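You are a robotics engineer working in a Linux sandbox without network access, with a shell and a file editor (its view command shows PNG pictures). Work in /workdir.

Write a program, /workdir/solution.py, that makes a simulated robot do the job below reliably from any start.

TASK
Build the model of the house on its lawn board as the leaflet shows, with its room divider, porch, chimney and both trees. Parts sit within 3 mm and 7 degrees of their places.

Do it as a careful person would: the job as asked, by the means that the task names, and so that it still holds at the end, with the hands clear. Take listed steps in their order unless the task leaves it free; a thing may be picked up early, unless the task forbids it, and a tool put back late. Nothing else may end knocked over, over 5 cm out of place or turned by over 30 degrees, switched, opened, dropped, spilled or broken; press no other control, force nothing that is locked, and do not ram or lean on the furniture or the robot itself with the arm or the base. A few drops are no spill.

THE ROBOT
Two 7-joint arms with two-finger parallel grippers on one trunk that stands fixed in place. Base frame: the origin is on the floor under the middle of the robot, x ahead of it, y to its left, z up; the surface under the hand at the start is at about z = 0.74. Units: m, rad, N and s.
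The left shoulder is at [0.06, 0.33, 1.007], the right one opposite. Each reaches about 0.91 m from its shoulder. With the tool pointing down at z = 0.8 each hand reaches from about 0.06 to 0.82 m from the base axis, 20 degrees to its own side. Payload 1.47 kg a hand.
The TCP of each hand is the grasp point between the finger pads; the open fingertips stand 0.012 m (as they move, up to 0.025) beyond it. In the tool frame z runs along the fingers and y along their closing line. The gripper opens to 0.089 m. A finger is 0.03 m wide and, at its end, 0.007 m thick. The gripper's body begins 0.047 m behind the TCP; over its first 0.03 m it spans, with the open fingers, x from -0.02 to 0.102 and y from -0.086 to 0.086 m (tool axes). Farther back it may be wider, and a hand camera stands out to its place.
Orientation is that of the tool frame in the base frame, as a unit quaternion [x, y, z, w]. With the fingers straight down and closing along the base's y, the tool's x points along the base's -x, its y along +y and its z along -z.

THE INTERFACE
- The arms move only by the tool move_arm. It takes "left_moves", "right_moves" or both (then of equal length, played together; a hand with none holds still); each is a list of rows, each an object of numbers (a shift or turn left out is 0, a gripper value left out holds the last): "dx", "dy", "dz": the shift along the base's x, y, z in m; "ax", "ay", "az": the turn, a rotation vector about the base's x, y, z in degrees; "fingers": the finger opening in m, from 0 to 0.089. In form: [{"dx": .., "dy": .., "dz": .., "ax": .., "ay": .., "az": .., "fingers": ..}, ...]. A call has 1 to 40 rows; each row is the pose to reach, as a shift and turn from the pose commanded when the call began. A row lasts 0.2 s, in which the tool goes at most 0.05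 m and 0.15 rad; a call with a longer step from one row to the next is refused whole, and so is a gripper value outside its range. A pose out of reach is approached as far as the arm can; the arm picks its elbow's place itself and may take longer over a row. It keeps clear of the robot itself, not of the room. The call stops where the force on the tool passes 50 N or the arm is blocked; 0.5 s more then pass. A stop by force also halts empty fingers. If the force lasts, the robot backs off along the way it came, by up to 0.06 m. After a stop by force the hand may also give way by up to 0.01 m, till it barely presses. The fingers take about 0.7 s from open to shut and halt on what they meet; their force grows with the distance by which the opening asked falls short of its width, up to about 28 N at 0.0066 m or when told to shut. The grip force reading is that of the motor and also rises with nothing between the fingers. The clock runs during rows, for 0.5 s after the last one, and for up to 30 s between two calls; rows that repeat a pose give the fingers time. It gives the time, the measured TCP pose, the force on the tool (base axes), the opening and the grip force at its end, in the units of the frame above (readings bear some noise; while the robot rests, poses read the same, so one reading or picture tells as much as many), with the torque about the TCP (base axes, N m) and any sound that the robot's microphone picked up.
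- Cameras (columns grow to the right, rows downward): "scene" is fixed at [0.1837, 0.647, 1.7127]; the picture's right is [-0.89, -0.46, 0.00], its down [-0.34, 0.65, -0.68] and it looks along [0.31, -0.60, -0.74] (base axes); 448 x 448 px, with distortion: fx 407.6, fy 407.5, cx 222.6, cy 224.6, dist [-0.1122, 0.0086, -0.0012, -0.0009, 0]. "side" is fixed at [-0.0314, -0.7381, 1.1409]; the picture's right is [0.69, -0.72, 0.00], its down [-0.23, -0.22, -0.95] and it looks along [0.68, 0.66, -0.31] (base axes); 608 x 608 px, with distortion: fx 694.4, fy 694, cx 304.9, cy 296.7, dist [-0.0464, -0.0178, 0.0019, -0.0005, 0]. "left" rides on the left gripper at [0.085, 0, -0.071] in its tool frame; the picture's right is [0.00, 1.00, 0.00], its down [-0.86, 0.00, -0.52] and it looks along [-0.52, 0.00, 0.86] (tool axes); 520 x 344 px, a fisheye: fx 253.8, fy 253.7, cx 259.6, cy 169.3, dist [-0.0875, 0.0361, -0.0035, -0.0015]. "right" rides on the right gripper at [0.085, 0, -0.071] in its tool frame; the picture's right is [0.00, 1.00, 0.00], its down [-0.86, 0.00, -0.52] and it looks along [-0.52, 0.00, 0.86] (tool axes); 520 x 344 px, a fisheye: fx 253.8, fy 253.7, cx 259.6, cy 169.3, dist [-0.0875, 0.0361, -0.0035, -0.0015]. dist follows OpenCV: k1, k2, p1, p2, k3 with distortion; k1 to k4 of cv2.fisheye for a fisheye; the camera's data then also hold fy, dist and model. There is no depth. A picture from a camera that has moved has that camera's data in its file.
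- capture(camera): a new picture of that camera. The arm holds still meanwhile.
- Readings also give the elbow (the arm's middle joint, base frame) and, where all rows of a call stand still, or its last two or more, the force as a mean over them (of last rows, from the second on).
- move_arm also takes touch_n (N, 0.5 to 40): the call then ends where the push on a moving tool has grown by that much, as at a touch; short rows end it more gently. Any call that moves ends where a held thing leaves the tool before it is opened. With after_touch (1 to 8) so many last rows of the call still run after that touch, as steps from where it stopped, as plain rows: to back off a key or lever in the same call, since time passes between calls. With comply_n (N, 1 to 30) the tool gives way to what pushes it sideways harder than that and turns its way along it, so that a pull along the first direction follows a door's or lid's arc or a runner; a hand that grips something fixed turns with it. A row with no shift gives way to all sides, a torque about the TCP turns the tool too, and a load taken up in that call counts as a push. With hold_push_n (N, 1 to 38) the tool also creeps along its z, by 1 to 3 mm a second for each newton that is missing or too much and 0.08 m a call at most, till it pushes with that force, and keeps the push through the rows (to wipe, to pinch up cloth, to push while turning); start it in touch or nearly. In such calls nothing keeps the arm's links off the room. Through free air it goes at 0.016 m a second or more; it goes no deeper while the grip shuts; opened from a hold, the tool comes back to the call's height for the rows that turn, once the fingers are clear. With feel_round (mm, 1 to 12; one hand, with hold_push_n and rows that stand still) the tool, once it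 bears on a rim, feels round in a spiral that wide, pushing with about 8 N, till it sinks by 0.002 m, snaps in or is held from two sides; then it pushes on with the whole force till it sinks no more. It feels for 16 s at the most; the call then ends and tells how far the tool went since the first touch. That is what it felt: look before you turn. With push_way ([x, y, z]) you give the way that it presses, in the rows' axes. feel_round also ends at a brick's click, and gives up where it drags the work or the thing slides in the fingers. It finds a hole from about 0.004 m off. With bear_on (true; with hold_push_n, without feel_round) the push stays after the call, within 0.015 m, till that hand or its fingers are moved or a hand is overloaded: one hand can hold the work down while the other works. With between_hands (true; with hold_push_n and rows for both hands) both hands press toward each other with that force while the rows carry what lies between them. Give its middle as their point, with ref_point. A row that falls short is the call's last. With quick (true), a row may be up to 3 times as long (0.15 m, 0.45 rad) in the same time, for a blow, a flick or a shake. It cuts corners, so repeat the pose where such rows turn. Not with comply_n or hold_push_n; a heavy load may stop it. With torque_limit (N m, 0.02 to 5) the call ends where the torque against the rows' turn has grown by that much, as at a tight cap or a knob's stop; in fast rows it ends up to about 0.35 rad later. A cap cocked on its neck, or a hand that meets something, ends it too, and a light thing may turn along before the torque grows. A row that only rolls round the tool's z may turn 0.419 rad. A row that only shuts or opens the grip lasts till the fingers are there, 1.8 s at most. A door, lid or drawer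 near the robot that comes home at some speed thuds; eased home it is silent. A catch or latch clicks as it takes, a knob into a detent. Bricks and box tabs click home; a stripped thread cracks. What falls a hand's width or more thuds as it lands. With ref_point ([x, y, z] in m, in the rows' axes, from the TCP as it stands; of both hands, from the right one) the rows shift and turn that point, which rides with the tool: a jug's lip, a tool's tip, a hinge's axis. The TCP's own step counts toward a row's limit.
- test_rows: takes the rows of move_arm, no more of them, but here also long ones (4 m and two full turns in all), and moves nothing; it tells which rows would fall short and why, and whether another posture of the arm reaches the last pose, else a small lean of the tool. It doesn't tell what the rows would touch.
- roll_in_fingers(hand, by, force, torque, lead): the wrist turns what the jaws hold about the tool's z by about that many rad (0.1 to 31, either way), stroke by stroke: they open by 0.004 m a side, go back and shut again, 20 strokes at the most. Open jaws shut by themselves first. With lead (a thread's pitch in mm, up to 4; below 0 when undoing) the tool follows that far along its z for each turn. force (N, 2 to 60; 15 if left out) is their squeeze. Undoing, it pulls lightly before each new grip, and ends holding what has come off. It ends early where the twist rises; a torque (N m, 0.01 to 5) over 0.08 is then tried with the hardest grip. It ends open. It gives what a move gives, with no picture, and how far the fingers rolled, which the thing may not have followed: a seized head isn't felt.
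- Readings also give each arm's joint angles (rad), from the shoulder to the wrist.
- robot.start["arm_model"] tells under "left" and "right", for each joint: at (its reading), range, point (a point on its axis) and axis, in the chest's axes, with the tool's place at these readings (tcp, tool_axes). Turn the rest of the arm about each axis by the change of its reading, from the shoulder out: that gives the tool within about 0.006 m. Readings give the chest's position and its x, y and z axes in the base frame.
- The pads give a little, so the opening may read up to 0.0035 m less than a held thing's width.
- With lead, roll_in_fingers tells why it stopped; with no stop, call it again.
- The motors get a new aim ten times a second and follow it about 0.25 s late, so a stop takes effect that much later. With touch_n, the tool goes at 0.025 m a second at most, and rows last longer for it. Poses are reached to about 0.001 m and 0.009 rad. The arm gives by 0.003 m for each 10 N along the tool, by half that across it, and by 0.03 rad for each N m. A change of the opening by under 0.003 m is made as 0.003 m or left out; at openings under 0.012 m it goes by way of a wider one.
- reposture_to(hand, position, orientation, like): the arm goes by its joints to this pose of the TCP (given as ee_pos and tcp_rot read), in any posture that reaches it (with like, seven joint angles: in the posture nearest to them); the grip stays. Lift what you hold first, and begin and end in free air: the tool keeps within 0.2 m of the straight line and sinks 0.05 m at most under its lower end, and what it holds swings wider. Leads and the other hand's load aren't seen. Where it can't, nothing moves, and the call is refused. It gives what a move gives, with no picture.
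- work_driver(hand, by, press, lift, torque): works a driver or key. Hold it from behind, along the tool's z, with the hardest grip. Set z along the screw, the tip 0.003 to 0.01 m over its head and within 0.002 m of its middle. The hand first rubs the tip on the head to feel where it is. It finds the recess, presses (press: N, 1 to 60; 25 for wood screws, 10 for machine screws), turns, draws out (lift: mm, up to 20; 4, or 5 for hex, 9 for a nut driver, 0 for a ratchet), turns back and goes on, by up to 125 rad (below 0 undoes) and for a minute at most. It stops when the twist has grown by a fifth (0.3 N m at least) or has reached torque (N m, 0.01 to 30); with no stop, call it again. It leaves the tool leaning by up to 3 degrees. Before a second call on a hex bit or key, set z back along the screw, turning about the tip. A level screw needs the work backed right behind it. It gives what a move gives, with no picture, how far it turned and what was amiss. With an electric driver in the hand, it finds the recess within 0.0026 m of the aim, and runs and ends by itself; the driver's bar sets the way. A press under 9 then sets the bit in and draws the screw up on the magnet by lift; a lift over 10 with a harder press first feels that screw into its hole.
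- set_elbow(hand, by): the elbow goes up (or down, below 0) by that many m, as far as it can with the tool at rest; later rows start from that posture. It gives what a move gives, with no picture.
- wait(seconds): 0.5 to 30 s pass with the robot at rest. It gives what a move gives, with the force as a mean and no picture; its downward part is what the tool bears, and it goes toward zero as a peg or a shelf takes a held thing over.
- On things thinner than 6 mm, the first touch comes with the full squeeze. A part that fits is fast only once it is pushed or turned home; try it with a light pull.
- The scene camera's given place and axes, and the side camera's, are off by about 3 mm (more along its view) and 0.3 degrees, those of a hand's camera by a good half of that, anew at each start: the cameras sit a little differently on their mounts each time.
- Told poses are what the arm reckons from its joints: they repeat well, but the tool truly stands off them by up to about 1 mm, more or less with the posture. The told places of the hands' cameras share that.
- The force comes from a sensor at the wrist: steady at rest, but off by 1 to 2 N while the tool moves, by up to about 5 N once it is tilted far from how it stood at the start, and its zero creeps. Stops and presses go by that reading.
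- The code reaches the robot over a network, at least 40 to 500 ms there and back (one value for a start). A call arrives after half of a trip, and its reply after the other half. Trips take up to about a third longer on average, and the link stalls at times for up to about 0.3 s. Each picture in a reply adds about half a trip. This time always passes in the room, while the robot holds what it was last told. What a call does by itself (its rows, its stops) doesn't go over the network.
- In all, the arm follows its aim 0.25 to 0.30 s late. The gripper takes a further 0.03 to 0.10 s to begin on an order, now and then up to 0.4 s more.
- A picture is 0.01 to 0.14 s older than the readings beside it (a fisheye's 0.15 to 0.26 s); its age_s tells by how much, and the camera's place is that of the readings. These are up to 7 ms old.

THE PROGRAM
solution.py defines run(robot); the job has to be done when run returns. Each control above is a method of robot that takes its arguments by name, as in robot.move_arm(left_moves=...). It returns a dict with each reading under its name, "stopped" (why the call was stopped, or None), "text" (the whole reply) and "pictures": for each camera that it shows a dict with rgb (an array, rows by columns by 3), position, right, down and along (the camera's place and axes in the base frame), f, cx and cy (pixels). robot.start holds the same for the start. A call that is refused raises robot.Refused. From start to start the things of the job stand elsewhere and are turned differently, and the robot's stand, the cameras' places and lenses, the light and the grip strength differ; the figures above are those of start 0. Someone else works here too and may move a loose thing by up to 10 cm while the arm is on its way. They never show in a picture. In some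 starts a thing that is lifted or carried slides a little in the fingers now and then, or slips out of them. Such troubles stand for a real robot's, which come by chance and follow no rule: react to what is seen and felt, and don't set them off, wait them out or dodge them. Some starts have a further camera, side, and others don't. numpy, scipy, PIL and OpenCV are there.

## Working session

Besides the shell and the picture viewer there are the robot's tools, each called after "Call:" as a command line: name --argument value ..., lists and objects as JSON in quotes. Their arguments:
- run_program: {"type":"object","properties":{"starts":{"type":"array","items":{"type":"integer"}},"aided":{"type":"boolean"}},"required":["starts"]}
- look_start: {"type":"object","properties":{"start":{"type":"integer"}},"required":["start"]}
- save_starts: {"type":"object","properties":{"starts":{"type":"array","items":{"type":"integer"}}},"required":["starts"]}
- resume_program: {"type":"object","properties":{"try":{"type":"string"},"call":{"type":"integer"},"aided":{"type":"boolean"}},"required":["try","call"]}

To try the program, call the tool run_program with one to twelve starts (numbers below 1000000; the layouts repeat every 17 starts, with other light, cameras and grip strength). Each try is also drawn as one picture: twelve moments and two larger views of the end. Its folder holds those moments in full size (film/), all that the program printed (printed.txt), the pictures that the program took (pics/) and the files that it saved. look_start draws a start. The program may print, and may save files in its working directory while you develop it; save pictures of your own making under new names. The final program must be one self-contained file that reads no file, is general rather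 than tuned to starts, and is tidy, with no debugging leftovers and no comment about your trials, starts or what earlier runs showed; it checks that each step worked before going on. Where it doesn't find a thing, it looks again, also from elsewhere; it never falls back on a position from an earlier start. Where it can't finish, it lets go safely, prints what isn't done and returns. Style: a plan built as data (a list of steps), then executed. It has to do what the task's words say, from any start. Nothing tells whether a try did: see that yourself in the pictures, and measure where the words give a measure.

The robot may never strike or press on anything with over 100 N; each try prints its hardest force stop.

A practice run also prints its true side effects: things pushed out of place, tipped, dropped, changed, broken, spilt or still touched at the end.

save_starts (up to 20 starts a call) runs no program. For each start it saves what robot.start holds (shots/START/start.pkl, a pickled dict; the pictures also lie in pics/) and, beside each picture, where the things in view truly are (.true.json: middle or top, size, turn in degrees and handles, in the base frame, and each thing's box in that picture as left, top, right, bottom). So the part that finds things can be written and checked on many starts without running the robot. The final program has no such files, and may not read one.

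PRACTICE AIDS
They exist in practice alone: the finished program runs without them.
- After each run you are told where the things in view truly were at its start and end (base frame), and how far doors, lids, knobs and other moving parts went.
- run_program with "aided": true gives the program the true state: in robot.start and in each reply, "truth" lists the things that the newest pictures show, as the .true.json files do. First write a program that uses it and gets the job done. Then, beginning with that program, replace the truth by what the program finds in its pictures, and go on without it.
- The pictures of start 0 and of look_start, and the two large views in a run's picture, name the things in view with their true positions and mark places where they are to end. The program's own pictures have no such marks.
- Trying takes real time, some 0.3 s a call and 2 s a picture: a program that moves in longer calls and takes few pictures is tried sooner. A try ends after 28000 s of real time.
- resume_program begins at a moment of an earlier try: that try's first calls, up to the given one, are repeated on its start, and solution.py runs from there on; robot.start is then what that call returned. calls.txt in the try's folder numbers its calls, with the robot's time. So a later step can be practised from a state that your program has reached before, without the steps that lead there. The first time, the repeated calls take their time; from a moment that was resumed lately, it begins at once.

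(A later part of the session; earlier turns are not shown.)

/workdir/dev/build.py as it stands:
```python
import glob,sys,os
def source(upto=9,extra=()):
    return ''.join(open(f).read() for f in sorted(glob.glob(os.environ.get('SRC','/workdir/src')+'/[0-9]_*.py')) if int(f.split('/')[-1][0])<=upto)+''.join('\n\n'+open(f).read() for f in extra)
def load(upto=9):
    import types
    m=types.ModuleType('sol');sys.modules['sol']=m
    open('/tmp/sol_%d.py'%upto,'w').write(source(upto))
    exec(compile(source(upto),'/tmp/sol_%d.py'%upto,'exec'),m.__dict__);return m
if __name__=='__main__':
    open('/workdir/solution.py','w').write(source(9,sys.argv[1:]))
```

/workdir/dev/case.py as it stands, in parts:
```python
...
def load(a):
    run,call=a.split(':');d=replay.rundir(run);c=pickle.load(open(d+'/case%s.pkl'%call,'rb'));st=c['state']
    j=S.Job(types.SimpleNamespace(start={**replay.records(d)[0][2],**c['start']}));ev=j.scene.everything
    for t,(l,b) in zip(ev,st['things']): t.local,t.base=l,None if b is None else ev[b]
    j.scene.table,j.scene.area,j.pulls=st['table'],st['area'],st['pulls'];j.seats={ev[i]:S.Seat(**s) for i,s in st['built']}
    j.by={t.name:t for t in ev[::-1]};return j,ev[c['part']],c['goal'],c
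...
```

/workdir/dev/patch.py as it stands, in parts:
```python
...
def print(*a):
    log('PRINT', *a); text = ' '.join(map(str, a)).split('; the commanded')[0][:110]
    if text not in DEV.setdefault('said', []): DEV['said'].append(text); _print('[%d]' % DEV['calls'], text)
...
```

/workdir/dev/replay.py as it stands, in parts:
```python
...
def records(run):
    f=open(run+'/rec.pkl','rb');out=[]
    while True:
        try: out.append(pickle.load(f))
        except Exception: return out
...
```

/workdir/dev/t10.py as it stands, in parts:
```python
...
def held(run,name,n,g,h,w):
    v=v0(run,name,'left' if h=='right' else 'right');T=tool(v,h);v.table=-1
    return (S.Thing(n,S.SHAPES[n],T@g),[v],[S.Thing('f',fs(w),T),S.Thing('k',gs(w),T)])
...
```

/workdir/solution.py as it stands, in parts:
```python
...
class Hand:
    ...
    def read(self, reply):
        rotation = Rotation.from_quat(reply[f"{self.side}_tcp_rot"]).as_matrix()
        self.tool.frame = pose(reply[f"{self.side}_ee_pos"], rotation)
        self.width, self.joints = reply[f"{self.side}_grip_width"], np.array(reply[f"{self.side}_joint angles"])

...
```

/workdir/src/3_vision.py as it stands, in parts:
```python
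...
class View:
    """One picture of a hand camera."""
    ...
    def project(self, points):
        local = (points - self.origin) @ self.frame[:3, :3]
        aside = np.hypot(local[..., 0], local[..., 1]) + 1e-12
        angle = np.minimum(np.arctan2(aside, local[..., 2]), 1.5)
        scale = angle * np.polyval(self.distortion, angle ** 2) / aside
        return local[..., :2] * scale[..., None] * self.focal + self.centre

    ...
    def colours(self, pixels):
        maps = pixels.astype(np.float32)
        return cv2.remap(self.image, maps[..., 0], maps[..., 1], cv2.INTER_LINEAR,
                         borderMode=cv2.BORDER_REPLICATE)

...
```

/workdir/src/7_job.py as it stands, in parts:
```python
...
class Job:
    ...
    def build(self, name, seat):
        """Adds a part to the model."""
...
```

```bash
cd /workdir; cat src/3_vision.py
```

```text
# ---------------------------------------------------------------------------- the gripper

def finger_reach(opening):
    """How far the fingertips stand beyond the TCP."""
    return np.sqrt(0.055 ** 2 - (opening / 2 - 0.009) ** 2) - 0.0292


@lru_cache(maxsize=None)
def finger_shape(opening):
    """The two fingers in the tool's frame."""
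    inner, tip = opening / 2 / MM + 0.2, finger_reach(opening) / MM - 2.5
    outline = [(-16, tip - 40), (16, tip - 40), (16, tip - 2.7), (13.3, tip), (-13.3, tip), (-16, tip - 2.7)]
    return Shape([solid for side in (-1, 1) for solid in (
        plate(outline, (side * inner, side * (inner + 5.9)), "black"),
        box((-8, 8), (side * (inner + 4), side * (inner + 12.7)), (tip - 40, tip - 8), "black"))])


def gripper_boxes(opening):
    """Boxes around the fingers, knuckles, body, camera and wrist: lower and upper corners."""
    inner, tip = opening / 2 / MM, finger_reach(opening) / MM
    boxes = []
    for half, ys, zs in ((15, (0, 7), (tip - 42, tip)), (10, (0, 14), (tip - 42, tip - 8)),
                         (18, (3, 20), (tip - 58, tip - 41)), (18, (3, 34), (-50, tip - 52)),
                         (12, (3, 44), (-60, tip - 59))):
        for side in (-1, 1):
            low, high = sorted(side * (inner + y) for y in ys)
            boxes.append([(-half, low, zs[0]), (half, high, zs[1])])
    boxes += [[(-22, -58, -75), (22, 58, -46)], [(-38, -58, -140), (38, 58, -70)],
              [(66, -24, -98), (106, 24, -56)], [(30, -10, -135), (85, 10, -85)],
              [(-68, -24, -135), (-30, 24, -95)], [(-48, -48, -200), (48, 48, -135)],
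              [(-85, -85, -310), (85, 85, -200)]]
    return np.array(boxes) * MM


@lru_cache(maxsize=None)
def gripper_shade(opening):
    """All of the gripper that can hide something from a camera, fingers apart."""
    boxes = gripper_boxes(opening)[4:-1] / MM
    return Shape([box(*zip(*corners), "black") for corners in boxes], spacing=20 * MM)


# ---------------------------------------------------------------------------- vision

COLOUR_TABLE = np.array(list(COLOURS.values()))
TABLE_COLOUR, WHITE, BLACK = map(COLOUR_NAMES.index, ("table", "white", "black"))
UNKNOWN = -1
COARSE = 2          # pixels to a cell of the colour maps


class View:
    """One picture of a hand camera."""

    def __init__(self, picture, correction):
        axes = np.array([picture["right"], picture["down"], picture["along"]]).T
        self.frame = pose(picture["position"], Rotation.from_matrix(axes).as_matrix()) @ correction
        self.image = np.asarray(picture["rgb"], np.float32)
        self.focal = np.array([picture["f"], picture.get("fy", picture["f"])])
        self.centre = np.array([picture["cx"], picture["cy"]])
        self.distortion = np.append(np.asarray(picture["dist"])[::-1], 1)
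        self.grey, self.table, self.grippers = None, None, []
        self._maps = None

    @property
    def origin(self):
        return self.frame[:3, 3]

    def project(self, points):
        local = (points - self.origin) @ self.frame[:3, :3]
        aside = np.hypot(local[..., 0], local[..., 1]) + 1e-12
        angle = np.minimum(np.arctan2(aside, local[..., 2]), 1.5)
        scale = angle * np.polyval(self.distortion, angle ** 2) / aside
        return local[..., :2] * scale[..., None] * self.focal + self.centre

    def rays(self, pixels):
        flat = (pixels - self.centre) / self.focal
        bent = np.linalg.norm(flat, axis=-1, keepdims=True)
        angles = np.linspace(0, 1.5, 300)
        angle = np.interp(bent, angles * np.polyval(self.distortion, angles ** 2), angles)
        return np.concatenate([unit(flat) * np.sin(angle), np.cos(angle)], axis=-1) @ self.frame[:3, :3].T

    def shows(self, pixels, border=0):
        size = np.array(self.image.shape[1::-1]) - 1
        inside = np.all((pixels >= border) & (pixels <= size - border), axis=-1)
        return inside & (np.linalg.norm(pixels - self.centre, axis=-1) < 250 - border)

    def colours(self, pixels):
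        maps = pixels.astype(np.float32)
        return cv2.remap(self.image, maps[..., 0], maps[..., 1], cv2.INTER_LINEAR,
                         borderMode=cv2.BORDER_REPLICATE)

    def tints(self, colours):
        logs = np.log(colours * (140 / self.grey) + 6) - np.log(146)
        return np.stack([logs[..., 0] - logs[..., 1], logs[..., 2] - logs[..., 1], logs.mean(axis=-1)], axis=-1)

    def likeness(self, colours, kinds, shade=0):
        """How much colours look like those of the kit, from 0 to 1; shade is an allowance for dark ones."""
        table = COLOUR_TABLE[kinds]
        misfit = self.tints(colours) - table[..., :3]
        misfit = np.sum((misfit / table[..., 3:] / (1 + shade * np.maximum(-misfit[..., 2:], 0))) ** 2, axis=-1)
        return np.where(kinds == UNKNOWN, 0.5, 1 / (1 + (misfit / 9) ** 2))

    def cast(self, rays, things):
        """Distance, colour and surface normal of what the model holds along these rays."""
        distance = np.where(rays[:, 2] < -0.05, (self.table - self.origin[2]) / np.minimum(rays[:, 2], -0.05), 9.0)
        colour = np.where(distance < 9, TABLE_COLOUR, UNKNOWN)
        normal = np.tile(Z, (len(rays), 1))
        for thing in dict.fromkeys((*things, *self.grippers)):
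            towards = thing.middle - self.origin
            near = np.flatnonzero(towards @ towards - np.maximum(rays @ towards, 0) ** 2 < thing.shape.radius ** 2)
            if len(near):
                rotation = thing.frame[:3, :3]
                reach, kind, facing = thing.shape.cast(apply(inverse(thing.frame), self.origin), rays[near] @ rotation)
                first = reach < distance[near]
                near = near[first]
                distance[near], normal[near] = reach[first], facing[first] @ rotation.T
                colour[near] = kind[first]
        return distance, colour, normal

    def balance(self, things, widths, with_tint):
        """Adjusts grey, the table's colour in this picture, by those pixels that look as expected."""
        pixels = np.mgrid[10:self.image.shape[1]:12, 10:self.image.shape[0]:12].reshape(2, -1).T
        rays = self.rays(pixels)
        distance, kinds, _ = self.cast(rays, things)
        usable = self.shows(pixels, 8) & (kinds != BLACK) & (distance < 0.6) \
            & (self.origin[0] + distance * rays[:, 0] > 0.42)
        colours = self.colours(pixels[None])[0][usable]
        for width in widths:
            misfit = self.tints(colours) - COLOUR_TABLE[kinds[usable], :3]
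            alike = (np.abs(misfit[:, :2]).max(axis=1) < width) & (colours[:, 1] > 50)
            if alike.sum() > 20:
                red, blue, bright = np.median(misfit[alike], axis=0)
                self.grey = self.grey * np.exp(bright + with_tint * (np.array([red, 0, blue]) - (red + blue) / 3))

    def maps(self):
        """Rays of a coarse grid of pixels, which are in the picture, their likeness to each colour, and which gleam."""
        if self._maps is None:
            small = cv2.resize(self.image, None, fx=1 / COARSE, fy=1 / COARSE, interpolation=cv2.INTER_AREA)
            cells = np.stack(np.meshgrid(*map(np.arange, small.shape[1::-1])), axis=-1)
            pixels = (cells + 0.5) * COARSE - 0.5
            likeness = self.likeness(small[:, :, None], np.arange(len(COLOURS)))
            brightness = self.tints(small)[..., 2].astype(np.float32)
            gleam = np.minimum(brightness, cv2.morphologyEx(brightness, cv2.MORPH_TOPHAT, np.ones((10, 10)))) > 0.12
            self._maps = self.rays(pixels), self.shows(pixels), likeness.astype(np.float32), gleam
        return self._maps


def find_edges(view, thing, things, reach, shade=0):
    """Points on a thing's visible edges, their sideways directions in pixels per metre, how many
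    pixels that way the picture has its edge, and how much each can be trusted."""
    shape = thing.shape
    sight = apply(inverse(thing.frame), view.origin) - shape.edge_points
    first, second = (np.sum(normals * sight, axis=1) > 0 for normals in shape.edge_normals)
    span = np.linalg.norm(np.cross(shape.edge_ways, sight), axis=1) / np.sum(sight ** 2, axis=1)
    spacing = 4 if shape.radius > 0.09 else 2
    keep = ((first != second) | (first & shape.edge_sharp)) & (shape.edge_rank * span * view.focal[0] > spacing)
    points, ways = apply(thing.frame, shape.edge_points[keep]), shape.edge_ways[keep] @ thing.frame[:3, :3].T
    keep = view.shows(view.project(points), 4)
    points, ways = points[keep], ways[keep]

    sight = points - view.origin
    distance = np.linalg.norm(sight, axis=1)
    aside = unit(np.cross(sight, ways))
    nudge = aside * (distance * 1.5 / view.focal[0])[:, None]
    hit = view.cast(unit(np.vstack([sight, sight - nudge, sight + nudge])), things)
    depth, kinds, normals = (np.split(values, 3) for values in hit)
    differ = (kinds[1] != kinds[2]) | (np.sum(normals[1] * normals[2], axis=1) < 0.8) \
        | (np.abs(depth[1] - depth[2]) > 0.01)
    keep = (depth[0] > distance - 0.5 * MM) & differ & ((kinds[1] != BLACK) | (kinds[2] != BLACK))
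    if not keep.any():
        return np.zeros((0, 3)), np.zeros((0, 3)), np.zeros(0), np.zeros(0), np.zeros(0, bool)
    points, ways, aside, before, after = (v[keep] for v in (points, ways, aside, kinds[1], kinds[2]))

    pixels = view.project(points)
    along = unit(view.project(points + 0.1 * MM * ways) - pixels)
    across = along[:, ::-1] * [1, -1]
    scale = np.sum((view.project(points + 0.1 * MM * aside) - pixels) * across, axis=1) / (0.1 * MM)
    across *= np.sign(scale)[:, None]
    steps = np.arange(-reach - 2.5, reach + 2.6, 0.5)
    lines = pixels[:, None] + steps[:, None] * across[:, None]
    colours = sum(view.colours(lines + k * along[:, None]) for k in (-1, 0, 1)) / 3
    change = np.linalg.norm(colours[:, 4:] - colours[:, :-4], axis=2)
    lower, middle, upper = change[:, 2:-4], change[:, 3:-3], change[:, 4:-2]
    likely = (view.likeness(colours[:, :-10], before[:, None], shade) + 0.1) \
        * (view.likeness(colours[:, 10:], after[:, None], shade) + 0.1)
    worth = middle / (middle + 20) * np.sqrt(likely) * ((middle >= lower) & (middle > upper) & (middle > 5))
    best = np.arange(len(points)), np.argmax(worth / (1 + (steps[5:-5] / reach) ** 2), axis=1)
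    finer = 0.25 * (lower - upper)[best] / np.minimum((lower + upper - 2 * middle)[best], -1e-6)
    offsets = steps[5:-5][best[1]] + np.clip(finer, -0.25, 0.25)
    return points, aside * np.abs(scale)[:, None], offsets, worth[best], before != after


class Freedom:
    """Things, or a camera, that may be off as one: by about shift (mm) and tilt (degrees)."""

    def __init__(self, members, shift, tilt, axes=np.eye(3), pivot=None):
        self.members, self.axes = members, axes
        self.pivot = members[0].middle if pivot is None else pivot
        self.spread = np.r_[np.ones(3) * MM * shift, np.ones(3) * np.radians(tilt)]

    def slopes(self, points, ways):
        return np.hstack([ways @ self.axes, np.cross(points - self.pivot, ways) @ self.axes])

    def moved(self, frame, change):
        return shifted(turned(frame, turn(self.axes @ change[3:]), self.pivot), self.axes @ change[:3])


def fit(freedoms, views, things, reaches=(8, 5, 3, 2, 2)):
    """Moves things and cameras until the model's edges lie on those in the pictures.

    Gives, for each of the things, how many of its edge points were found and how many were sought.
    """
    starts = {member: member.frame for freedom in freedoms for member in freedom.members}
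    movers = [member for member in starts if isinstance(member, Thing)]
    pairs, things = list(itertools.product(views, movers)), [*movers, *things]
    stiffness = np.diag(np.concatenate([freedom.spread for freedom in freedoms]) ** -2)
    change = np.zeros(len(stiffness))
    for reach in reaches:
        found = [find_edges(view, thing, things, reach) for view, thing in pairs]
        slopes = np.vstack([np.hstack([each.slopes(*edges[:2]) * ((thing in each.members) - (view in each.members))
                                       for each in freedoms]) for (view, thing), edges in zip(pairs, found)])
        offsets, worth, distinct = (np.concatenate([edges[k] for edges in found]) for k in (2, 3, 4))
        step = np.zeros(len(change))
        for width in np.geomspace(reach, max(0.7, reach / 4), 5):
            weights = worth / (1 + ((offsets - slopes @ step) / width) ** 2) ** 2
            step = np.linalg.solve(slopes.T @ (slopes * weights[:, None]) + stiffness,
                                   slopes.T @ (weights * offsets) - stiffness @ change)
        change += step
        for member, frame in starts.items():
            for freedom, share in zip(freedoms, change.reshape(-1, 6)):
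                frame = freedom.moved(frame, share) if member in freedom.members else frame
            member.frame = frame
    agree = distinct & (np.abs(offsets - slopes @ step) < 1.3) & (worth > 0.15)
    owners = np.repeat([movers.index(thing) for _, thing in pairs], [len(edges[0]) for edges in found])
    return {thing: np.array([agree[owners == k].sum(), distinct[owners == k].sum()]) for k, thing in enumerate(movers)}


def contrasts(view, thing, things, count=400):
    """For spots all over what can be seen of a thing: by how much its colour fits the picture better than that of
    what is behind it, from -1 to 1, and what share of its outline each stands for."""
    shape, frame = thing.shape, thing.frame
    sight = apply(frame, shape.points[:count]) - view.origin
    shares = -np.sum(unit(sight) * (shape.normals[:count] @ frame[:3, :3].T), axis=1)
    sight, kinds, shares = (each[shares > 0] for each in (sight, shape.point_colours[:count], shares))
    depth, behind, _ = view.cast(unit(sight), [other for other in things if other is not thing])
    pixels = view.project(view.origin + sight)
    colours = view.colours(pixels[None])[0]
    seen = view.shows(pixels) & (depth > np.linalg.norm(sight, axis=1) - 0.5 * MM)
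    return view.likeness(colours, kinds, 1.2) - view.likeness(colours, behind, 1.2), seen * shares / shares.sum()


def support(thing, views, things):
    """How well the pictures bear out a thing, by its edges and its colours; one edge point counts about 1."""
    total = 0
    for view in views:
        offsets, worth, distinct = find_edges(view, thing, things, 2, shade=1.2)[2:]
        total += distinct @ (2 * worth * np.exp(-offsets ** 2 / 2) - 0.6) + 100 * np.dot(*contrasts(view, thing, things))
    return total


def see_through(thing, views, things):
    """The largest share of a thing's outline in which a picture shows what should be behind it."""
    return max(shares @ (gains < -0.4) for gains, shares in (contrasts(view, thing, things) for view in views))


def visible(view, points, things):
    sight = points - view.origin
    free = view.cast(unit(sight), things)[0] > np.linalg.norm(sight, axis=1) - 1.5 * MM
    return free & view.shows(view.project(points))


def colour_match(group, views, things, count=200):
    """The share of a group's visible surface that has the right colour, and its size in pixels."""
    right = size = 0
    for view, thing in itertools.product(views, group):
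        shape, frame = thing.shape, thing.frame
        points, normals = apply(frame, shape.points[:count]), shape.normals[:count] @ frame[:3, :3].T
        sight = view.origin - points
        pixels = np.maximum(np.sum(sight * normals, axis=1), 0) / np.linalg.norm(sight, axis=1) ** 3 \
            * shape.area / count * view.focal[0] ** 2 * visible(view, points, [*group, *things])
        right += pixels @ view.likeness(view.colours(view.project(points)[None])[0], shape.point_colours[:count])
        size += pixels.sum()
    return right / max(size, 1), size


class Evidence:
    """How much better a group of things would explain a picture, within some bounds, than the rest of the model."""

    def __init__(self, view, others, bounds):
        self.view = view
        self.rays, valid, likeness, gleam = view.maps()
        depth, colour, _ = view.cast(self.rays.reshape(-1, 3), others)
        self.depth, colour = depth.reshape(valid.shape), colour.reshape(valid.shape)
        spots = (view.origin + self.rays * self.depth[..., None])[..., :2]
        self.inside = np.all((spots > bounds[0]) & (spots < bounds[1] + 0.03), axis=-1)
        outline = cv2.morphologyEx(colour.astype(np.int16), cv2.MORPH_GRADIENT, np.ones((3, 3), np.uint8)) > 0
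        expected = np.take_along_axis(likeness, colour[..., None], axis=2)
        gain = likeness - np.maximum(expected, 0.35)
        gain[gleam & (likeness[..., WHITE] > 0.3) & np.isin(colour, (TABLE_COLOUR, WHITE)), WHITE] = 0.65
        doubtful = outline | (spots[..., 0] < bounds[0, 0])
        self.gain = np.where(doubtful[..., None], np.minimum(gain, 0), gain) * (valid & (colour != BLACK))[..., None]

    def seeds(self, colour):
        """Origins and directions of the rays to the cells that have this colour and are unexplained."""
        cells = cv2.erode((self.gain[..., colour] > 0.3).astype(np.uint8), np.ones((2, 2), np.uint8))
        rays = self.rays[(cells > 0) & self.inside]
        return np.hstack([np.tile(self.view.origin, (len(rays), 1)), rays])

    def score(self, points, normals, colours, areas):
        """The gain, in pixels, from surface points of several trial poses."""
        view = self.view
        sight = view.origin - points
        distance = np.linalg.norm(sight, axis=-1)
        cells = np.floor((view.project(points) + 0.5) / COARSE).astype(int)
        column, row = (np.clip(cells[..., k], 0, self.depth.shape[1 - k] - 1) for k in (0, 1))
        seen = (column == cells[..., 0]) & (row == cells[..., 1]) & (distance < self.depth[row, column] + 0.006)
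        pixels = np.maximum(np.sum(sight * normals, axis=-1), 0) / distance ** 3 * areas * view.focal[0] ** 2
        return np.sum(self.gain[row, column, colours] * pixels * seen, axis=-1)


class Search:
    """Looks for a group of things by their colours, trying many poses of the first of them."""

    def __init__(self, group, views, things, bounds):
        self.bounds, self.random = bounds, np.random.default_rng(int(views[-1].image.sum()))
        self.evidence = [Evidence(view, [thing for thing in things if thing not in group], bounds) for view in views]
        self.places = [np.eye(4) if thing is group[0] else inverse(group[0].frame) @ thing.frame for thing in group]
        count = 150 if len(group) == 1 else 80
        parts = [(apply(place, shape.points[:count]), shape.normals[:count] @ place[:3, :3].T,
                  shape.point_colours[:count], np.full(count, shape.area / count))
                 for place, shape in zip(self.places, (thing.shape for thing in group))]
        self.points, self.normals, self.colours, self.areas = map(np.concatenate, zip(*parts))
        self.middle, self.is_round = group[0].shape.middle, TURNS_ALIKE.get(group[0].name, 2) > 2
        self.odds = group[0].odds
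        self.axis = np.outer((0, 2), self.middle)

    def above(self, height):
        """The same search, by the upper part of the thing alone."""
        search, keep = copy(self), self.points[:, 2] > height
        for name in ("points", "normals", "colours", "areas"):
            setattr(search, name, getattr(self, name)[keep])
        return search

    def rate(self, frames):
        """The gain, in pixels, at each of these poses."""
        rotations = np.swapaxes(frames[:, :3, :3], 1, 2)
        points, normals = self.points @ rotations + frames[:, None, :3, 3], self.normals @ rotations
        return np.sum([each.score(points, normals, self.colours, self.areas) for each in self.evidence], axis=0)

    def guesses(self, rests, count=4000):
        """Poses, turned and slid from resting ones, that cover a pixel of one of the group's main colours."""
        shares = np.bincount(self.colours, self.areas * (self.colours != COLOUR_NAMES.index("soil")))
        colours, found = np.flatnonzero(shares > 0.4 * shares.max()), [np.zeros((0, 4, 4))]
        for colour in colours:
            seeds = np.vstack([each.seeds(colour) for each in self.evidence])
            if len(seeds):
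                seeds, frames, points = (self.random.choice(each, count // len(colours))
                                         for each in (seeds, rests, self.points[self.colours == colour]))
                frames[:, :3, :3] = turn(self.random.uniform(0, 2 * np.pi, (len(frames), 1)) * Z) @ frames[:, :3, :3]
                points = np.einsum("nij,nj->ni", frames[:, :3, :3], points)
                reach = (points[:, 2] + frames[:, 2, 3] - seeds[:, 2]) / seeds[:, 5]
                frames[:, :2, 3] = (seeds[:, :3] + reach[:, None] * seeds[:, 3:] - points)[:, :2]
                found.append(frames)
        return np.concatenate(found)

    def best(self, frames, count):
        """The few of these poses that gain most, within the bounds, unlike each other and spread out; best first."""
        middles = frames[:, :3, :3] @ self.middle + frames[:, :3, 3]
        inside = np.all((middles[:, :2] > self.bounds[0]) & (middles[:, :2] < self.bounds[1]), axis=1)
        frames, middles, chosen = frames[inside], middles[inside], []
        gains = self.rate(frames) if len(frames) else np.zeros(0)
        for k in np.argsort(-np.minimum(gains, gains * self.odds(middles)))[:2000]:
            rivals = [other for other in chosen if np.linalg.norm(middles[other] - middles[k]) < 0.06]
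            if len(chosen) < count and len(rivals) < count / 2 and all(self.differ(*frames[[k, other]]) for other in rivals):
                chosen.append(k)
        return frames[chosen]

    def differ(self, first, second):
        """Whether two poses are unlike, whichever way the thing is turned round its own axis."""
        return np.abs(apply(first, self.axis) - apply(second, self.axis)).max() > 0.012 \
            or not self.is_round and abs(first[:3, 0] @ second[:3, 0]) < 0.92

    def improve(self, frames, shift, tilt, keep=12, rounds=7, tries=30):
        """Lets the best few poses climb by ever smaller random steps; best first."""
        best = self.best(frames, keep)
        for size in np.geomspace(1, 0.12, rounds) if len(best) else ():
            steps = self.random.normal(size=(len(best) * tries, 6)) * np.r_[np.array(shift) * MM, np.radians(tilt)] * size
            steps[::tries] = 0
            trials = np.repeat(best, tries, axis=0)
            middles = trials[:, :3, :3] @ self.middle + trials[:, :3, 3] + steps[:, :3]
            trials[:, :3, :3] = turn(steps[:, 3:]) @ trials[:, :3, :3]
            trials[:, :3, 3] = middles - trials[:, :3, :3] @ self.middle
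            gains = self.rate(trials).reshape(len(best), tries)
            best = trials.reshape(len(best), tries, 4, 4)[np.arange(len(best)), gains.argmax(axis=1)]
        return self.best(best, keep)
```

```bash
cd /workdir; ls shots | tr '\n' ' '; ls shots/3 shots/3/pics; python3 -c "
import json
d=json.load(open('shots/3/pics/000_scene.true.json'))
print(type(d), (d if isinstance(d,list) else list(d.items()))[:3])
print([t['name'] for t in (d if isinstance(d,list) else d['things'])])
"; ls pics | head; ls view data | head -40
```

```text
0 1 10 11 12 13 14 15 16 2 3 4 5 6 7 8 9 shots/3:
pics
start.pkl

shots/3/pics:
000_left.json
000_left.png
000_left.true.json
000_right.json
000_right.png
000_right.true.json
000_scene.json
000_scene.png
000_scene.true.json
000_side.json
000_side.png
000_side.true.json
<class 'dict'> [('time_s', 0.0), ('things', [{'name': 'room divider', 'centre': [0.659, 0.25, 0.784], 'size': [0.093, 0.008, 0.068], 'yaw': -86.0, 'tilt': 0, 'foot_top_z': [0.75, 0.818], 'box': [205, 142, 219, 172]}, {'name': 'doorway wall', 'centre': [0.703, 0.253, 0.788], 'size': [0.153, 0.008, 0.075], 'yaw': -86.0, 'tilt': 0, 'foot_top_z': [0.75, 0.825], 'box': [213, 132, 236, 174]}, {'name': 'window wall', 'centre': [0.747, 0.256, 0.788], 'size': [0.153, 0.008, 0.075], 'yaw': -86.0, 'tilt': 0, 'foot_top_z': [0.75, 0.825], 'box': [225, 130, 248, 171]}, {'name': 'gable wall', 'centre': [0.791, 0.259, 0.806], 'size': [0.11, 0.008, 0.111], 'yaw': -86.0, 'tilt': 0, 'foot_top_z': [0.75, 0.861], 'box': [239, 128, 258, 164]}, {'name': 'gable wall', 'centre': [0.835, 0.261, 0.806], 'size': [0.11, 0.008, 0.111], 'yaw': -86.0, 'tilt': 0, 'foot_top_z': [0.75, 0.861], 'box': [252, 125, 270, 160]}, {'name': 'model door', 'centre': [0.476, -0.264, 0.777], 'size': [0.024, 0.008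, 0.052], 'yaw': -95.0, 'tilt': 0, 'foot_top_z': [0.75, 0.803], 'box': [210, 292, 217, 311]}, {'name': 'porch column', 'centre': [0.471, -0.32, 0.782], 'size': [0.01, 0.01, 0.064], 'yaw': -95.0, 'tilt': 0, 'foot_top_z': [0.75, 0.814], 'box': [218, 313, 223, 329]}, {'name': 'porch column', 'centre': [0.466, -0.376, 0.782], 'size': [0.01, 0.01, 0.064], 'yaw': -95.0, 'tilt': 0, 'foot_top_z': [0.75, 0.814], 'box': [225, 335, 230, 352]}, {'name': 'model fir', 'centre': [0.464, 0.025, 0.755], 'size': [0.034, 0.034, 0.085], 'yaw': 6.0, 'tilt': 101, 'foot_top_z': [0.728, 0.782], 'box': [165, 214, 180, 238]}, {'name': 'model maple', 'centre': [0.48, -0.081, 0.782], 'size': [0.038, 0.038, 0.063], 'yaw': -83.0, 'tilt': 0, 'foot_top_z': [0.75, 0.813], 'box': [183, 233, 198, 254]}, {'name': 'model chimney', 'centre': [0.522, -0.381, 0.818], 'size': [0.022, 0.022, 0.136], 'yaw': -95.0, 'tilt': 0, 'foot_top_z': [0.75, 0.886], 'box': [247, 304, 264, 348]}, {'name': 'porch canopy', 'centre': [0.47, -0.107, 0.745], 'size': [0.08, 0.046, 0.01], 'yaw': -97.0, 'tilt': 0, 'foot_top_z': [0.74, 0.75], 'box': [178, 248, 202, 277]}, {'name': 'model roof', 'centre': [0.657, -0.404, 0.771], 'size': [0.192, 0.132, 0.063], 'yaw': -97.0, 'tilt': 0, 'foot_top_z': [0.74, 0.803], 'box': [269, 285, 361, 383]}, {'name': 'small parts holder', 'centre': [0.499, -0.322, 0.749], 'size': [0.16, 0.1, 0.018], 'yaw': -95.0, 'tilt': 0, 'foot_top_z': [0.74, 0.758], 'box': [202, 291, 267, 366]}, {'name': 'lawn board', 'centre': [0.63, -0.05, 0.75], 'size': [0.3, 0.2, 0.02], 'yaw': -90.0, 'tilt': 0, 'foot_top_z': [0.74, 0.76], 'box': [188, 187, 298, 283]}])]
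['room divider', 'doorway wall', 'window wall', 'gable wall', 'gable wall', 'model door', 'porch column', 'porch column', 'model fir', 'model maple', 'model chimney', 'porch canopy', 'model roof', 'small parts holder', 'lawn board']
data:
011_start0.pkl
011_start11.pkl
011_start2.pkl
011_start6.pkl
011_start8.pkl
finds
grida.pkl
gridb.pkl

view:
a.png
b.png
```

Call:
look_start --start 203

```text
time_s: 0.0
left_ee_pos: [0.4423, 0.1341, 1.0216]
left_tcp_rot: [0.0, 1.0, -0.003, -0.001]
left_wrist_force: [0.0, 0.0, 0.0]
left_moment: [0.0, 0.0, 0.0]
left_grip_width: 0.0887
left_grip_force: 0.0
left_joint angles: [0.733, -0.169, -0.244, 2.061, -0.037, 1.244, -2.637]
left_elbow: [0.0689, 0.3391, 1.3039]
right_ee_pos: [0.5706, -0.2924, 0.9953]
right_tcp_rot: [0.001, 1.0, 0.0, 0.0]
right_wrist_force: [0.0, 0.0, 0.0]
right_moment: [0.0, 0.0, 0.0]
right_grip_width: 0.0887
right_grip_force: 0.0
right_joint angles: [2.007, -0.707, -1.553, 1.765, -0.716, 1.435, -2.566]
right_elbow: [0.1879, -0.4801, 1.2299]
chest position: [0.0001, 0.0, 1.0072]
chest axes: [[1.0, -0.0004, 0.0], [0.0004, 1.0, 0.0], [0.0, 0.0, 1.0]]
pictures: runs/022_start203/pics/000_scene.png, runs/022_start203/pics/000_right.png, runs/022_start203/pics/000_left.png, runs/022_start203/pics/000_side.png
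```

View /workdir/runs/022_start203/pics/000_side.png

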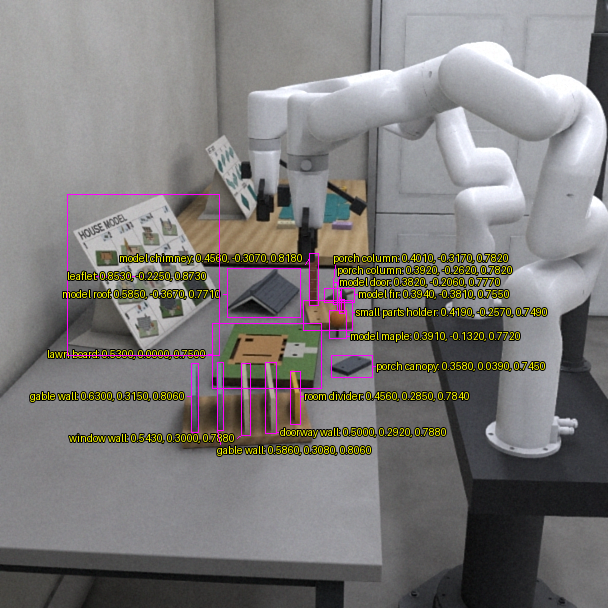

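```bash
cd /workdir/dev; export OMP_NUM_THREADS=1 OPENBLAS_NUM_THREADS=1; cat > x.py <<'EOF'
import glob,cv2,numpy as np,replay,os,build
S=build.load(3)
# the leaflet in the survey pictures of each layout, seen square on
ims={}
for d in sorted(glob.glob('/workdir/runs/02[01]_start*'))+sorted(glob.glob('/workdir/runs/019_start*')):
    s=int(d.split('start')[1])
    if s%17 in ims: continue
    R=replay.records(d);caps=[k for k,r in enumerate(R) if r[0]=='capture']
    pics=sorted((p for p in glob.glob(d+'/pics/*.png') if not os.path.basename(p).startswith('000_')),key=lambda p:int(os.path.basename(p).split('_')[0]))[-len(caps):]
    b=[t for k in caps[:8] for t in R[k][2]['truth'] if t['name']=='lawn board'][0]['centre']
    best=None
    for k,p in list(zip(caps,pics))[:60]:
        pic=dict(R[k][2]['pictures'][R[k][1]['camera']]);pic['rgb']=cv2.imread(p);v=S.View(pic,np.eye(4))
        c=np.array([b[0]+.27,b[1]-.1,.77]);px=v.project(c);sc=np.linalg.norm(c-v.origin)*(1+np.linalg.norm(px-v.centre)/150)
        if best is None or sc<best[0]: best=sc,v
    v=best[1];g=np.array([[(b[0]+x,b[1]+y,.75+.35*max(x-.19,0)) for y in np.linspace(.3,-.4,420)] for x in np.linspace(.42,.14,200)])
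    im=np.clip(v.colours(v.project(g)),0,255).astype(np.uint8);cv2.putText(im,str(s%17),(3,14),0,.5,(0,0,255),1);ims[s%17]=im
L=[ims[k] for k in sorted(ims)]
while len(L)%3: L.append(L[0]*0)
cv2.imwrite('/workdir/view/a.png',np.vstack([np.hstack(L[i:i+3]) for i in range(0,len(L),3)]))
EOF
python3 x.py
```

```text
(no output)
```

View /workdir/view/a.png

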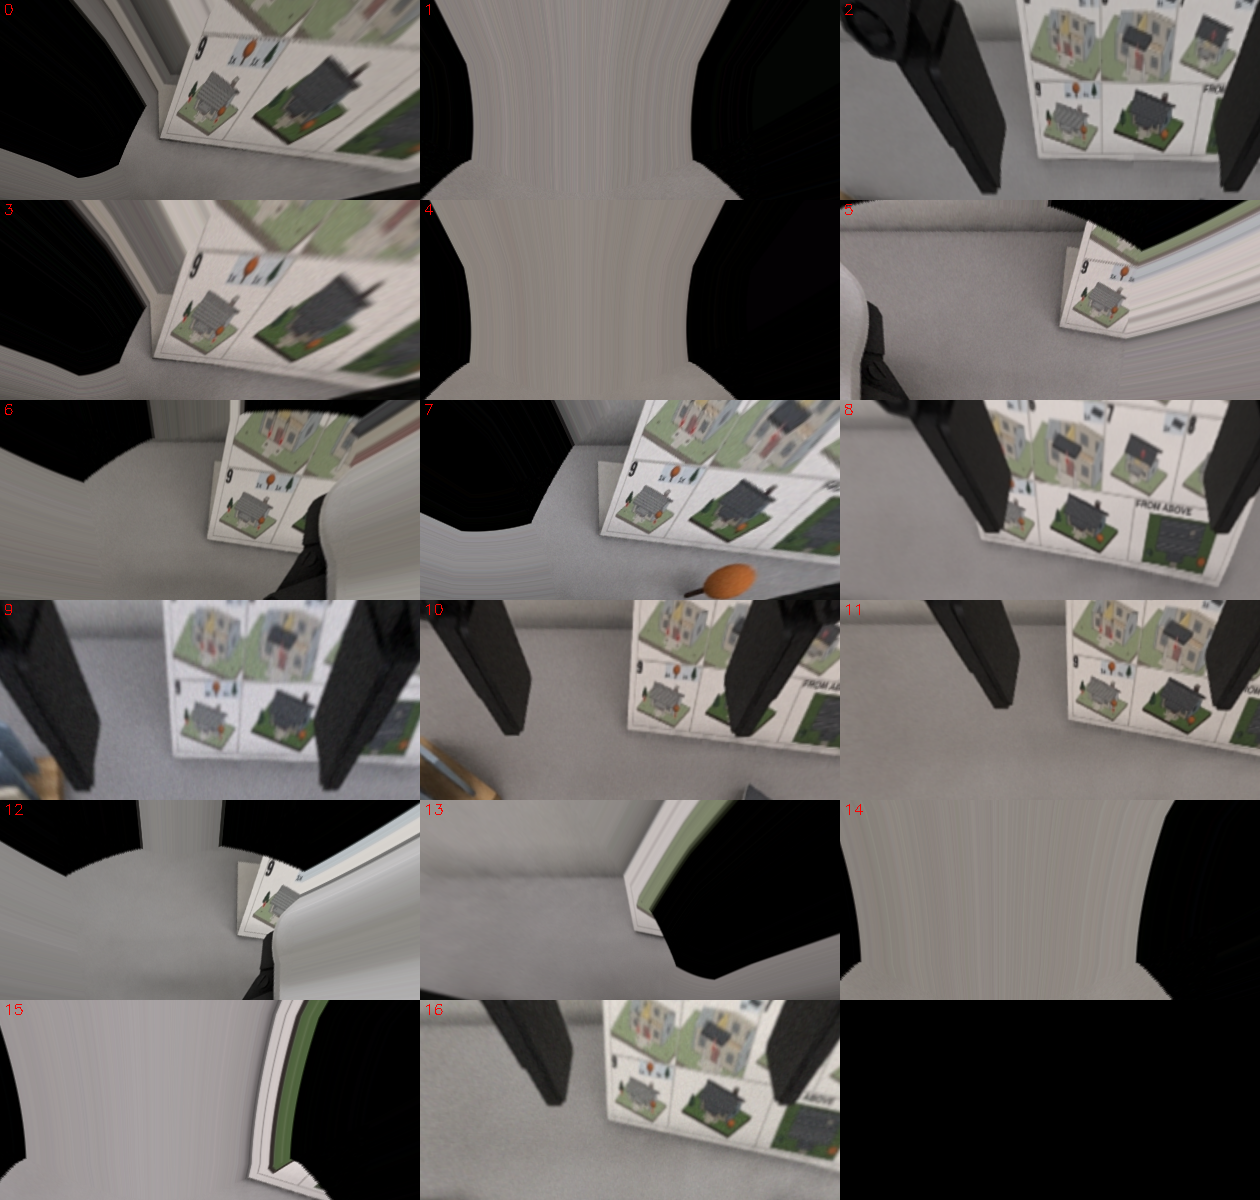

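```bash
cd /workdir/dev; export OMP_NUM_THREADS=1 OPENBLAS_NUM_THREADS=1; cat mv.py; python3 mv.py '019*' '020*' '021*' 2>&1 | tail -40
```

```text
# mv.py patterns: true jumps of things between two captures when no hand was near
import sys,glob,replay,numpy as np
for p in sys.argv[1:]:
  for d in sorted(glob.glob('/workdir/runs/'+p)):
    try: R=replay.records(d)
    except Exception: continue
    last={};near={}
    for k,(n,_,rep) in enumerate(R):
        for h in ('left','right'):
            if h+'_ee_pos' in rep:
                for name,(c,_) in last.items():
                    if np.linalg.norm(np.array(rep[h+'_ee_pos'])-c)<0.14: near[name]=True
        if n!='capture': continue
        for t in rep.get('truth') or []:
            name=t['name'];c=np.array(t['centre'])
            if name in ('gable wall','porch column'): continue
            if name in last and np.linalg.norm(c-last[name][0])>0.012 and not near.get(name): print(d[-12:],last[name][1],k,name,((c-last[name][0])*1e3).round(),c)
            last[name]=(c,k);near[name]=False
019_start104 612 618 porch canopy [-310. -549.  188.] [ 0.301 -0.497  1.008]
019_start104 628 630 porch canopy [200.  20.   0.] [ 0.618 -0.359  1.008]
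019_start104 630 632 porch canopy [ -1. 259.   0.] [ 0.617 -0.1    1.008]
019_start104 632 634 porch canopy [-199.    0.    1.] [ 0.418 -0.1    1.009]
019_start106 546 552 window wall [28.  4.  0.] [0.753 0.002 0.79 ]
019_start106 546 552 model chimney [29.  4.  0.] [ 0.73  -0.048  0.82 ]
019_start109 593 599 porch canopy [-276. -546.  188.] [ 0.302 -0.494  1.009]
019_start109 609 611 porch canopy [199.  20.   0.] [ 0.619 -0.36   1.007]
019_start109 611 613 porch canopy [  0. 259.   0.] [ 0.619 -0.101  1.007]
019_start109 613 615 porch canopy [-199.    0.    0.] [ 0.42  -0.101  1.007]
020_start119 457 463 porch canopy [-275. -494.  191.] [ 0.302 -0.494  1.004]
020_start119 473 475 porch canopy [201.  20.   0.] [ 0.62  -0.359  1.003]
020_start119 475 477 porch canopy [ -1. 260.   1.] [ 0.619 -0.099  1.004]
020_start119 477 479 porch canopy [-201.   -2.   -2.] [ 0.418 -0.101  1.002]
020_start123 612 617 window wall [31.  1.  0.] [0.751 0.002 0.79 ]
020_start123 612 617 model chimney [32.  1.  0.] [ 0.729 -0.048  0.82 ]
```

```bash
cd /workdir/dev; python3 build.py; awk 'length>120 {print FILENAME":"FNR": "length}' ../src/*.py; python3 -m pyflakes ../solution.py 2>&1 | head; python3 - <<'EOF'
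import re,ast
s=open('/workdir/solution.py').read();t=ast.parse(s)
names=set()
for n in ast.walk(t):
    if isinstance(n,(ast.FunctionDef,ast.ClassDef)): names.add(n.name)
    if isinstance(n,ast.Name) and isinstance(n.ctx,ast.Store): names.add(n.id)
    if isinstance(n,ast.Attribute) and isinstance(n.ctx,ast.Store): names.add(n.attr)
    if isinstance(n,ast.arg): names.add(n.arg)
    if isinstance(n,ast.alias): names.add(n.asname or n.name)
print([n for n in names if len(re.findall(r'\b%s\b'%n,s))<2])
for f in ast.walk(t):
    if isinstance(f,ast.FunctionDef):
        loads={n.id for n in ast.walk(f) if isinstance(n,ast.Name) and isinstance(n.ctx,ast.Load)}
        st={n.id for n in ast.walk(f) if isinstance(n,ast.Name) and isinstance(n.ctx,ast.Store)}|{a.arg for a in f.args.args}
        u=st-loads-{'_','self'}
        if u: print(f.name,u)
EOF
```

```text
../src/1_geometry.py:209: 124
../src/3_vision.py:258: 121
../src/3_vision.py:375: 125
../src/3_vision.py:388: 122
../src/5_scene.py:82: 121
../src/5_scene.py:91: 124
../src/5_scene.py:133: 121
../src/5_scene.py:172: 127
../src/5_scene.py:177: 122
../src/5_scene.py:239: 124
../src/6_planner.py:179: 126
../src/6_planner.py:194: 126
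../src/6_planner.py:258: 121
../src/7_job.py:204: 122
../src/7_job.py:385: 122
../src/7_job.py:570: 123
python3.13: No module named pyflakes
[]
```

```bash
cd /workdir/dev; export OMP_NUM_THREADS=1 OPENBLAS_NUM_THREADS=1; cat > mv.py <<'EOF'
# mv.py patterns: true level jumps of things while no hand touched them
import sys,glob,replay,numpy as np
for p in sys.argv[1:]:
  for d in sorted(glob.glob('/workdir/runs/'+p)):
    try: R=replay.records(d)
    except Exception: continue
    last={};held={}
    for k,(n,kw,rep) in enumerate(R):
        for h in ('left','right'):
            if h+'_ee_pos' in rep:
                w=rep[h+'_grip_width'];f=rep.get(h+'_grip_force',0);ee=np.array(rep[h+'_ee_pos'])
                for name,(c,_,_) in last.items():
                    if (w>0.003 and f>10 and np.linalg.norm(ee-c)<0.2) or ('touch_n' in kw and ee[2]<0.775 and np.linalg.norm(ee-c)<0.25 and abs(kw[h+'_moves'][-1]['dz'] if h+'_moves' in kw else 1)<0.005): held[name]=True
        if n!='capture': continue
        for t in rep.get('truth') or []:
            name=t['name'];c=np.array(t['centre'])
            if name in ('gable wall','porch column'): continue
            if name in last and np.linalg.norm(c-last[name][0])>0.012 and abs(c[2]-last[name][0][2])<0.002 and c[2]<0.9 and not held.get(name): print(d[-12:],last[name][1],k,name,((c-last[name][0])*1e3).round(),t['yaw']-last[name][2],c)
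            last[name]=(c,k,t['yaw']);held[name]=False
EOF
python3 mv.py '00*' '01*' '020*' '021*' 2>&1 | tail -50
```

```text
/011_start11 577 586 leaflet [17. -2.  0.] -4.0 [ 0.877 -0.25   0.873]
s/013_start6 382 384 porch canopy [ 54. -36.   0.] 1.0 [0.483 0.037 0.745]
/014_start10 690 692 porch canopy [81. 30.  0.] -8.0 [0.489 0.194 0.745]
/014_start12 128 136 model door [-30.  -5.   0.] 0.0 [ 0.472 -0.215  0.744]
s/014_start7 101 110 room divider [15. 26.  0.] 0.0 [0.504 0.479 0.744]
s/015_start0 25 29 porch canopy [ 2. 33.  0.] 0.0 [0.478 0.059 0.745]
s/015_start0 33 38 porch canopy [-1. 39.  0.] 0.0 [0.477 0.098 0.745]
s/015_start0 42 46 porch canopy [ 1. 39.  0.] 0.0 [0.478 0.137 0.745]
s/015_start0 50 55 porch canopy [  1. -39.   0.] 0.0 [0.479 0.098 0.745]
s/015_start0 59 63 porch canopy [  1. -39.   0.] 0.0 [0.48  0.059 0.745]
s/018_start2 95 102 model door [ 1. 28.  0.] 0.0 [ 0.566 -0.052  0.752]
s/018_start7 596 603 room divider [ -1. -30.   0.] 0.0 [0.532 0.494 0.744]
s/018_start7 607 614 room divider [  0. -30.   0.] 0.0 [0.532 0.464 0.744]
s/018_start7 618 625 room divider [ -8. -29.   0.] 0.0 [0.524 0.435 0.744]
s/018_start7 629 636 room divider [ -7. -28.   0.] 0.0 [0.517 0.407 0.744]
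s/018_start7 640 647 room divider [ -7. -29.   0.] 0.0 [0.51  0.378 0.744]
s/018_start7 651 658 room divider [ -6. -29.   0.] 0.0 [0.504 0.349 0.744]
s/018_start7 662 669 room divider [ -8. -29.   0.] 0.0 [0.496 0.32  0.744]
s/018_start7 673 680 room divider [ -7. -29.   0.] 0.0 [0.489 0.291 0.744]
s/018_start7 684 691 room divider [ -7. -29.   0.] 1.0 [0.482 0.262 0.744]
019_start104 224 226 porch canopy [-17.  69.   0.] -2.0 [0.503 0.031 0.745]
019_start109 976 978 porch canopy [  0. -68.   0.] -1.0 [0.481 0.393 0.745]
020_start116 127 129 room divider [ 20. -49.   0.] 0.0 [0.575 0.142 0.744]
020_start116 135 146 room divider [-35.  35.   0.] 0.0 [0.54  0.177 0.744]
021_start131 501 512 model roof [-27. -68.   0.] -1.0 [ 0.639 -0.489  0.771]
021_start133 434 436 porch canopy [  7. -62.   0.] 2.0 [ 0.58  -0.528  0.745]
```

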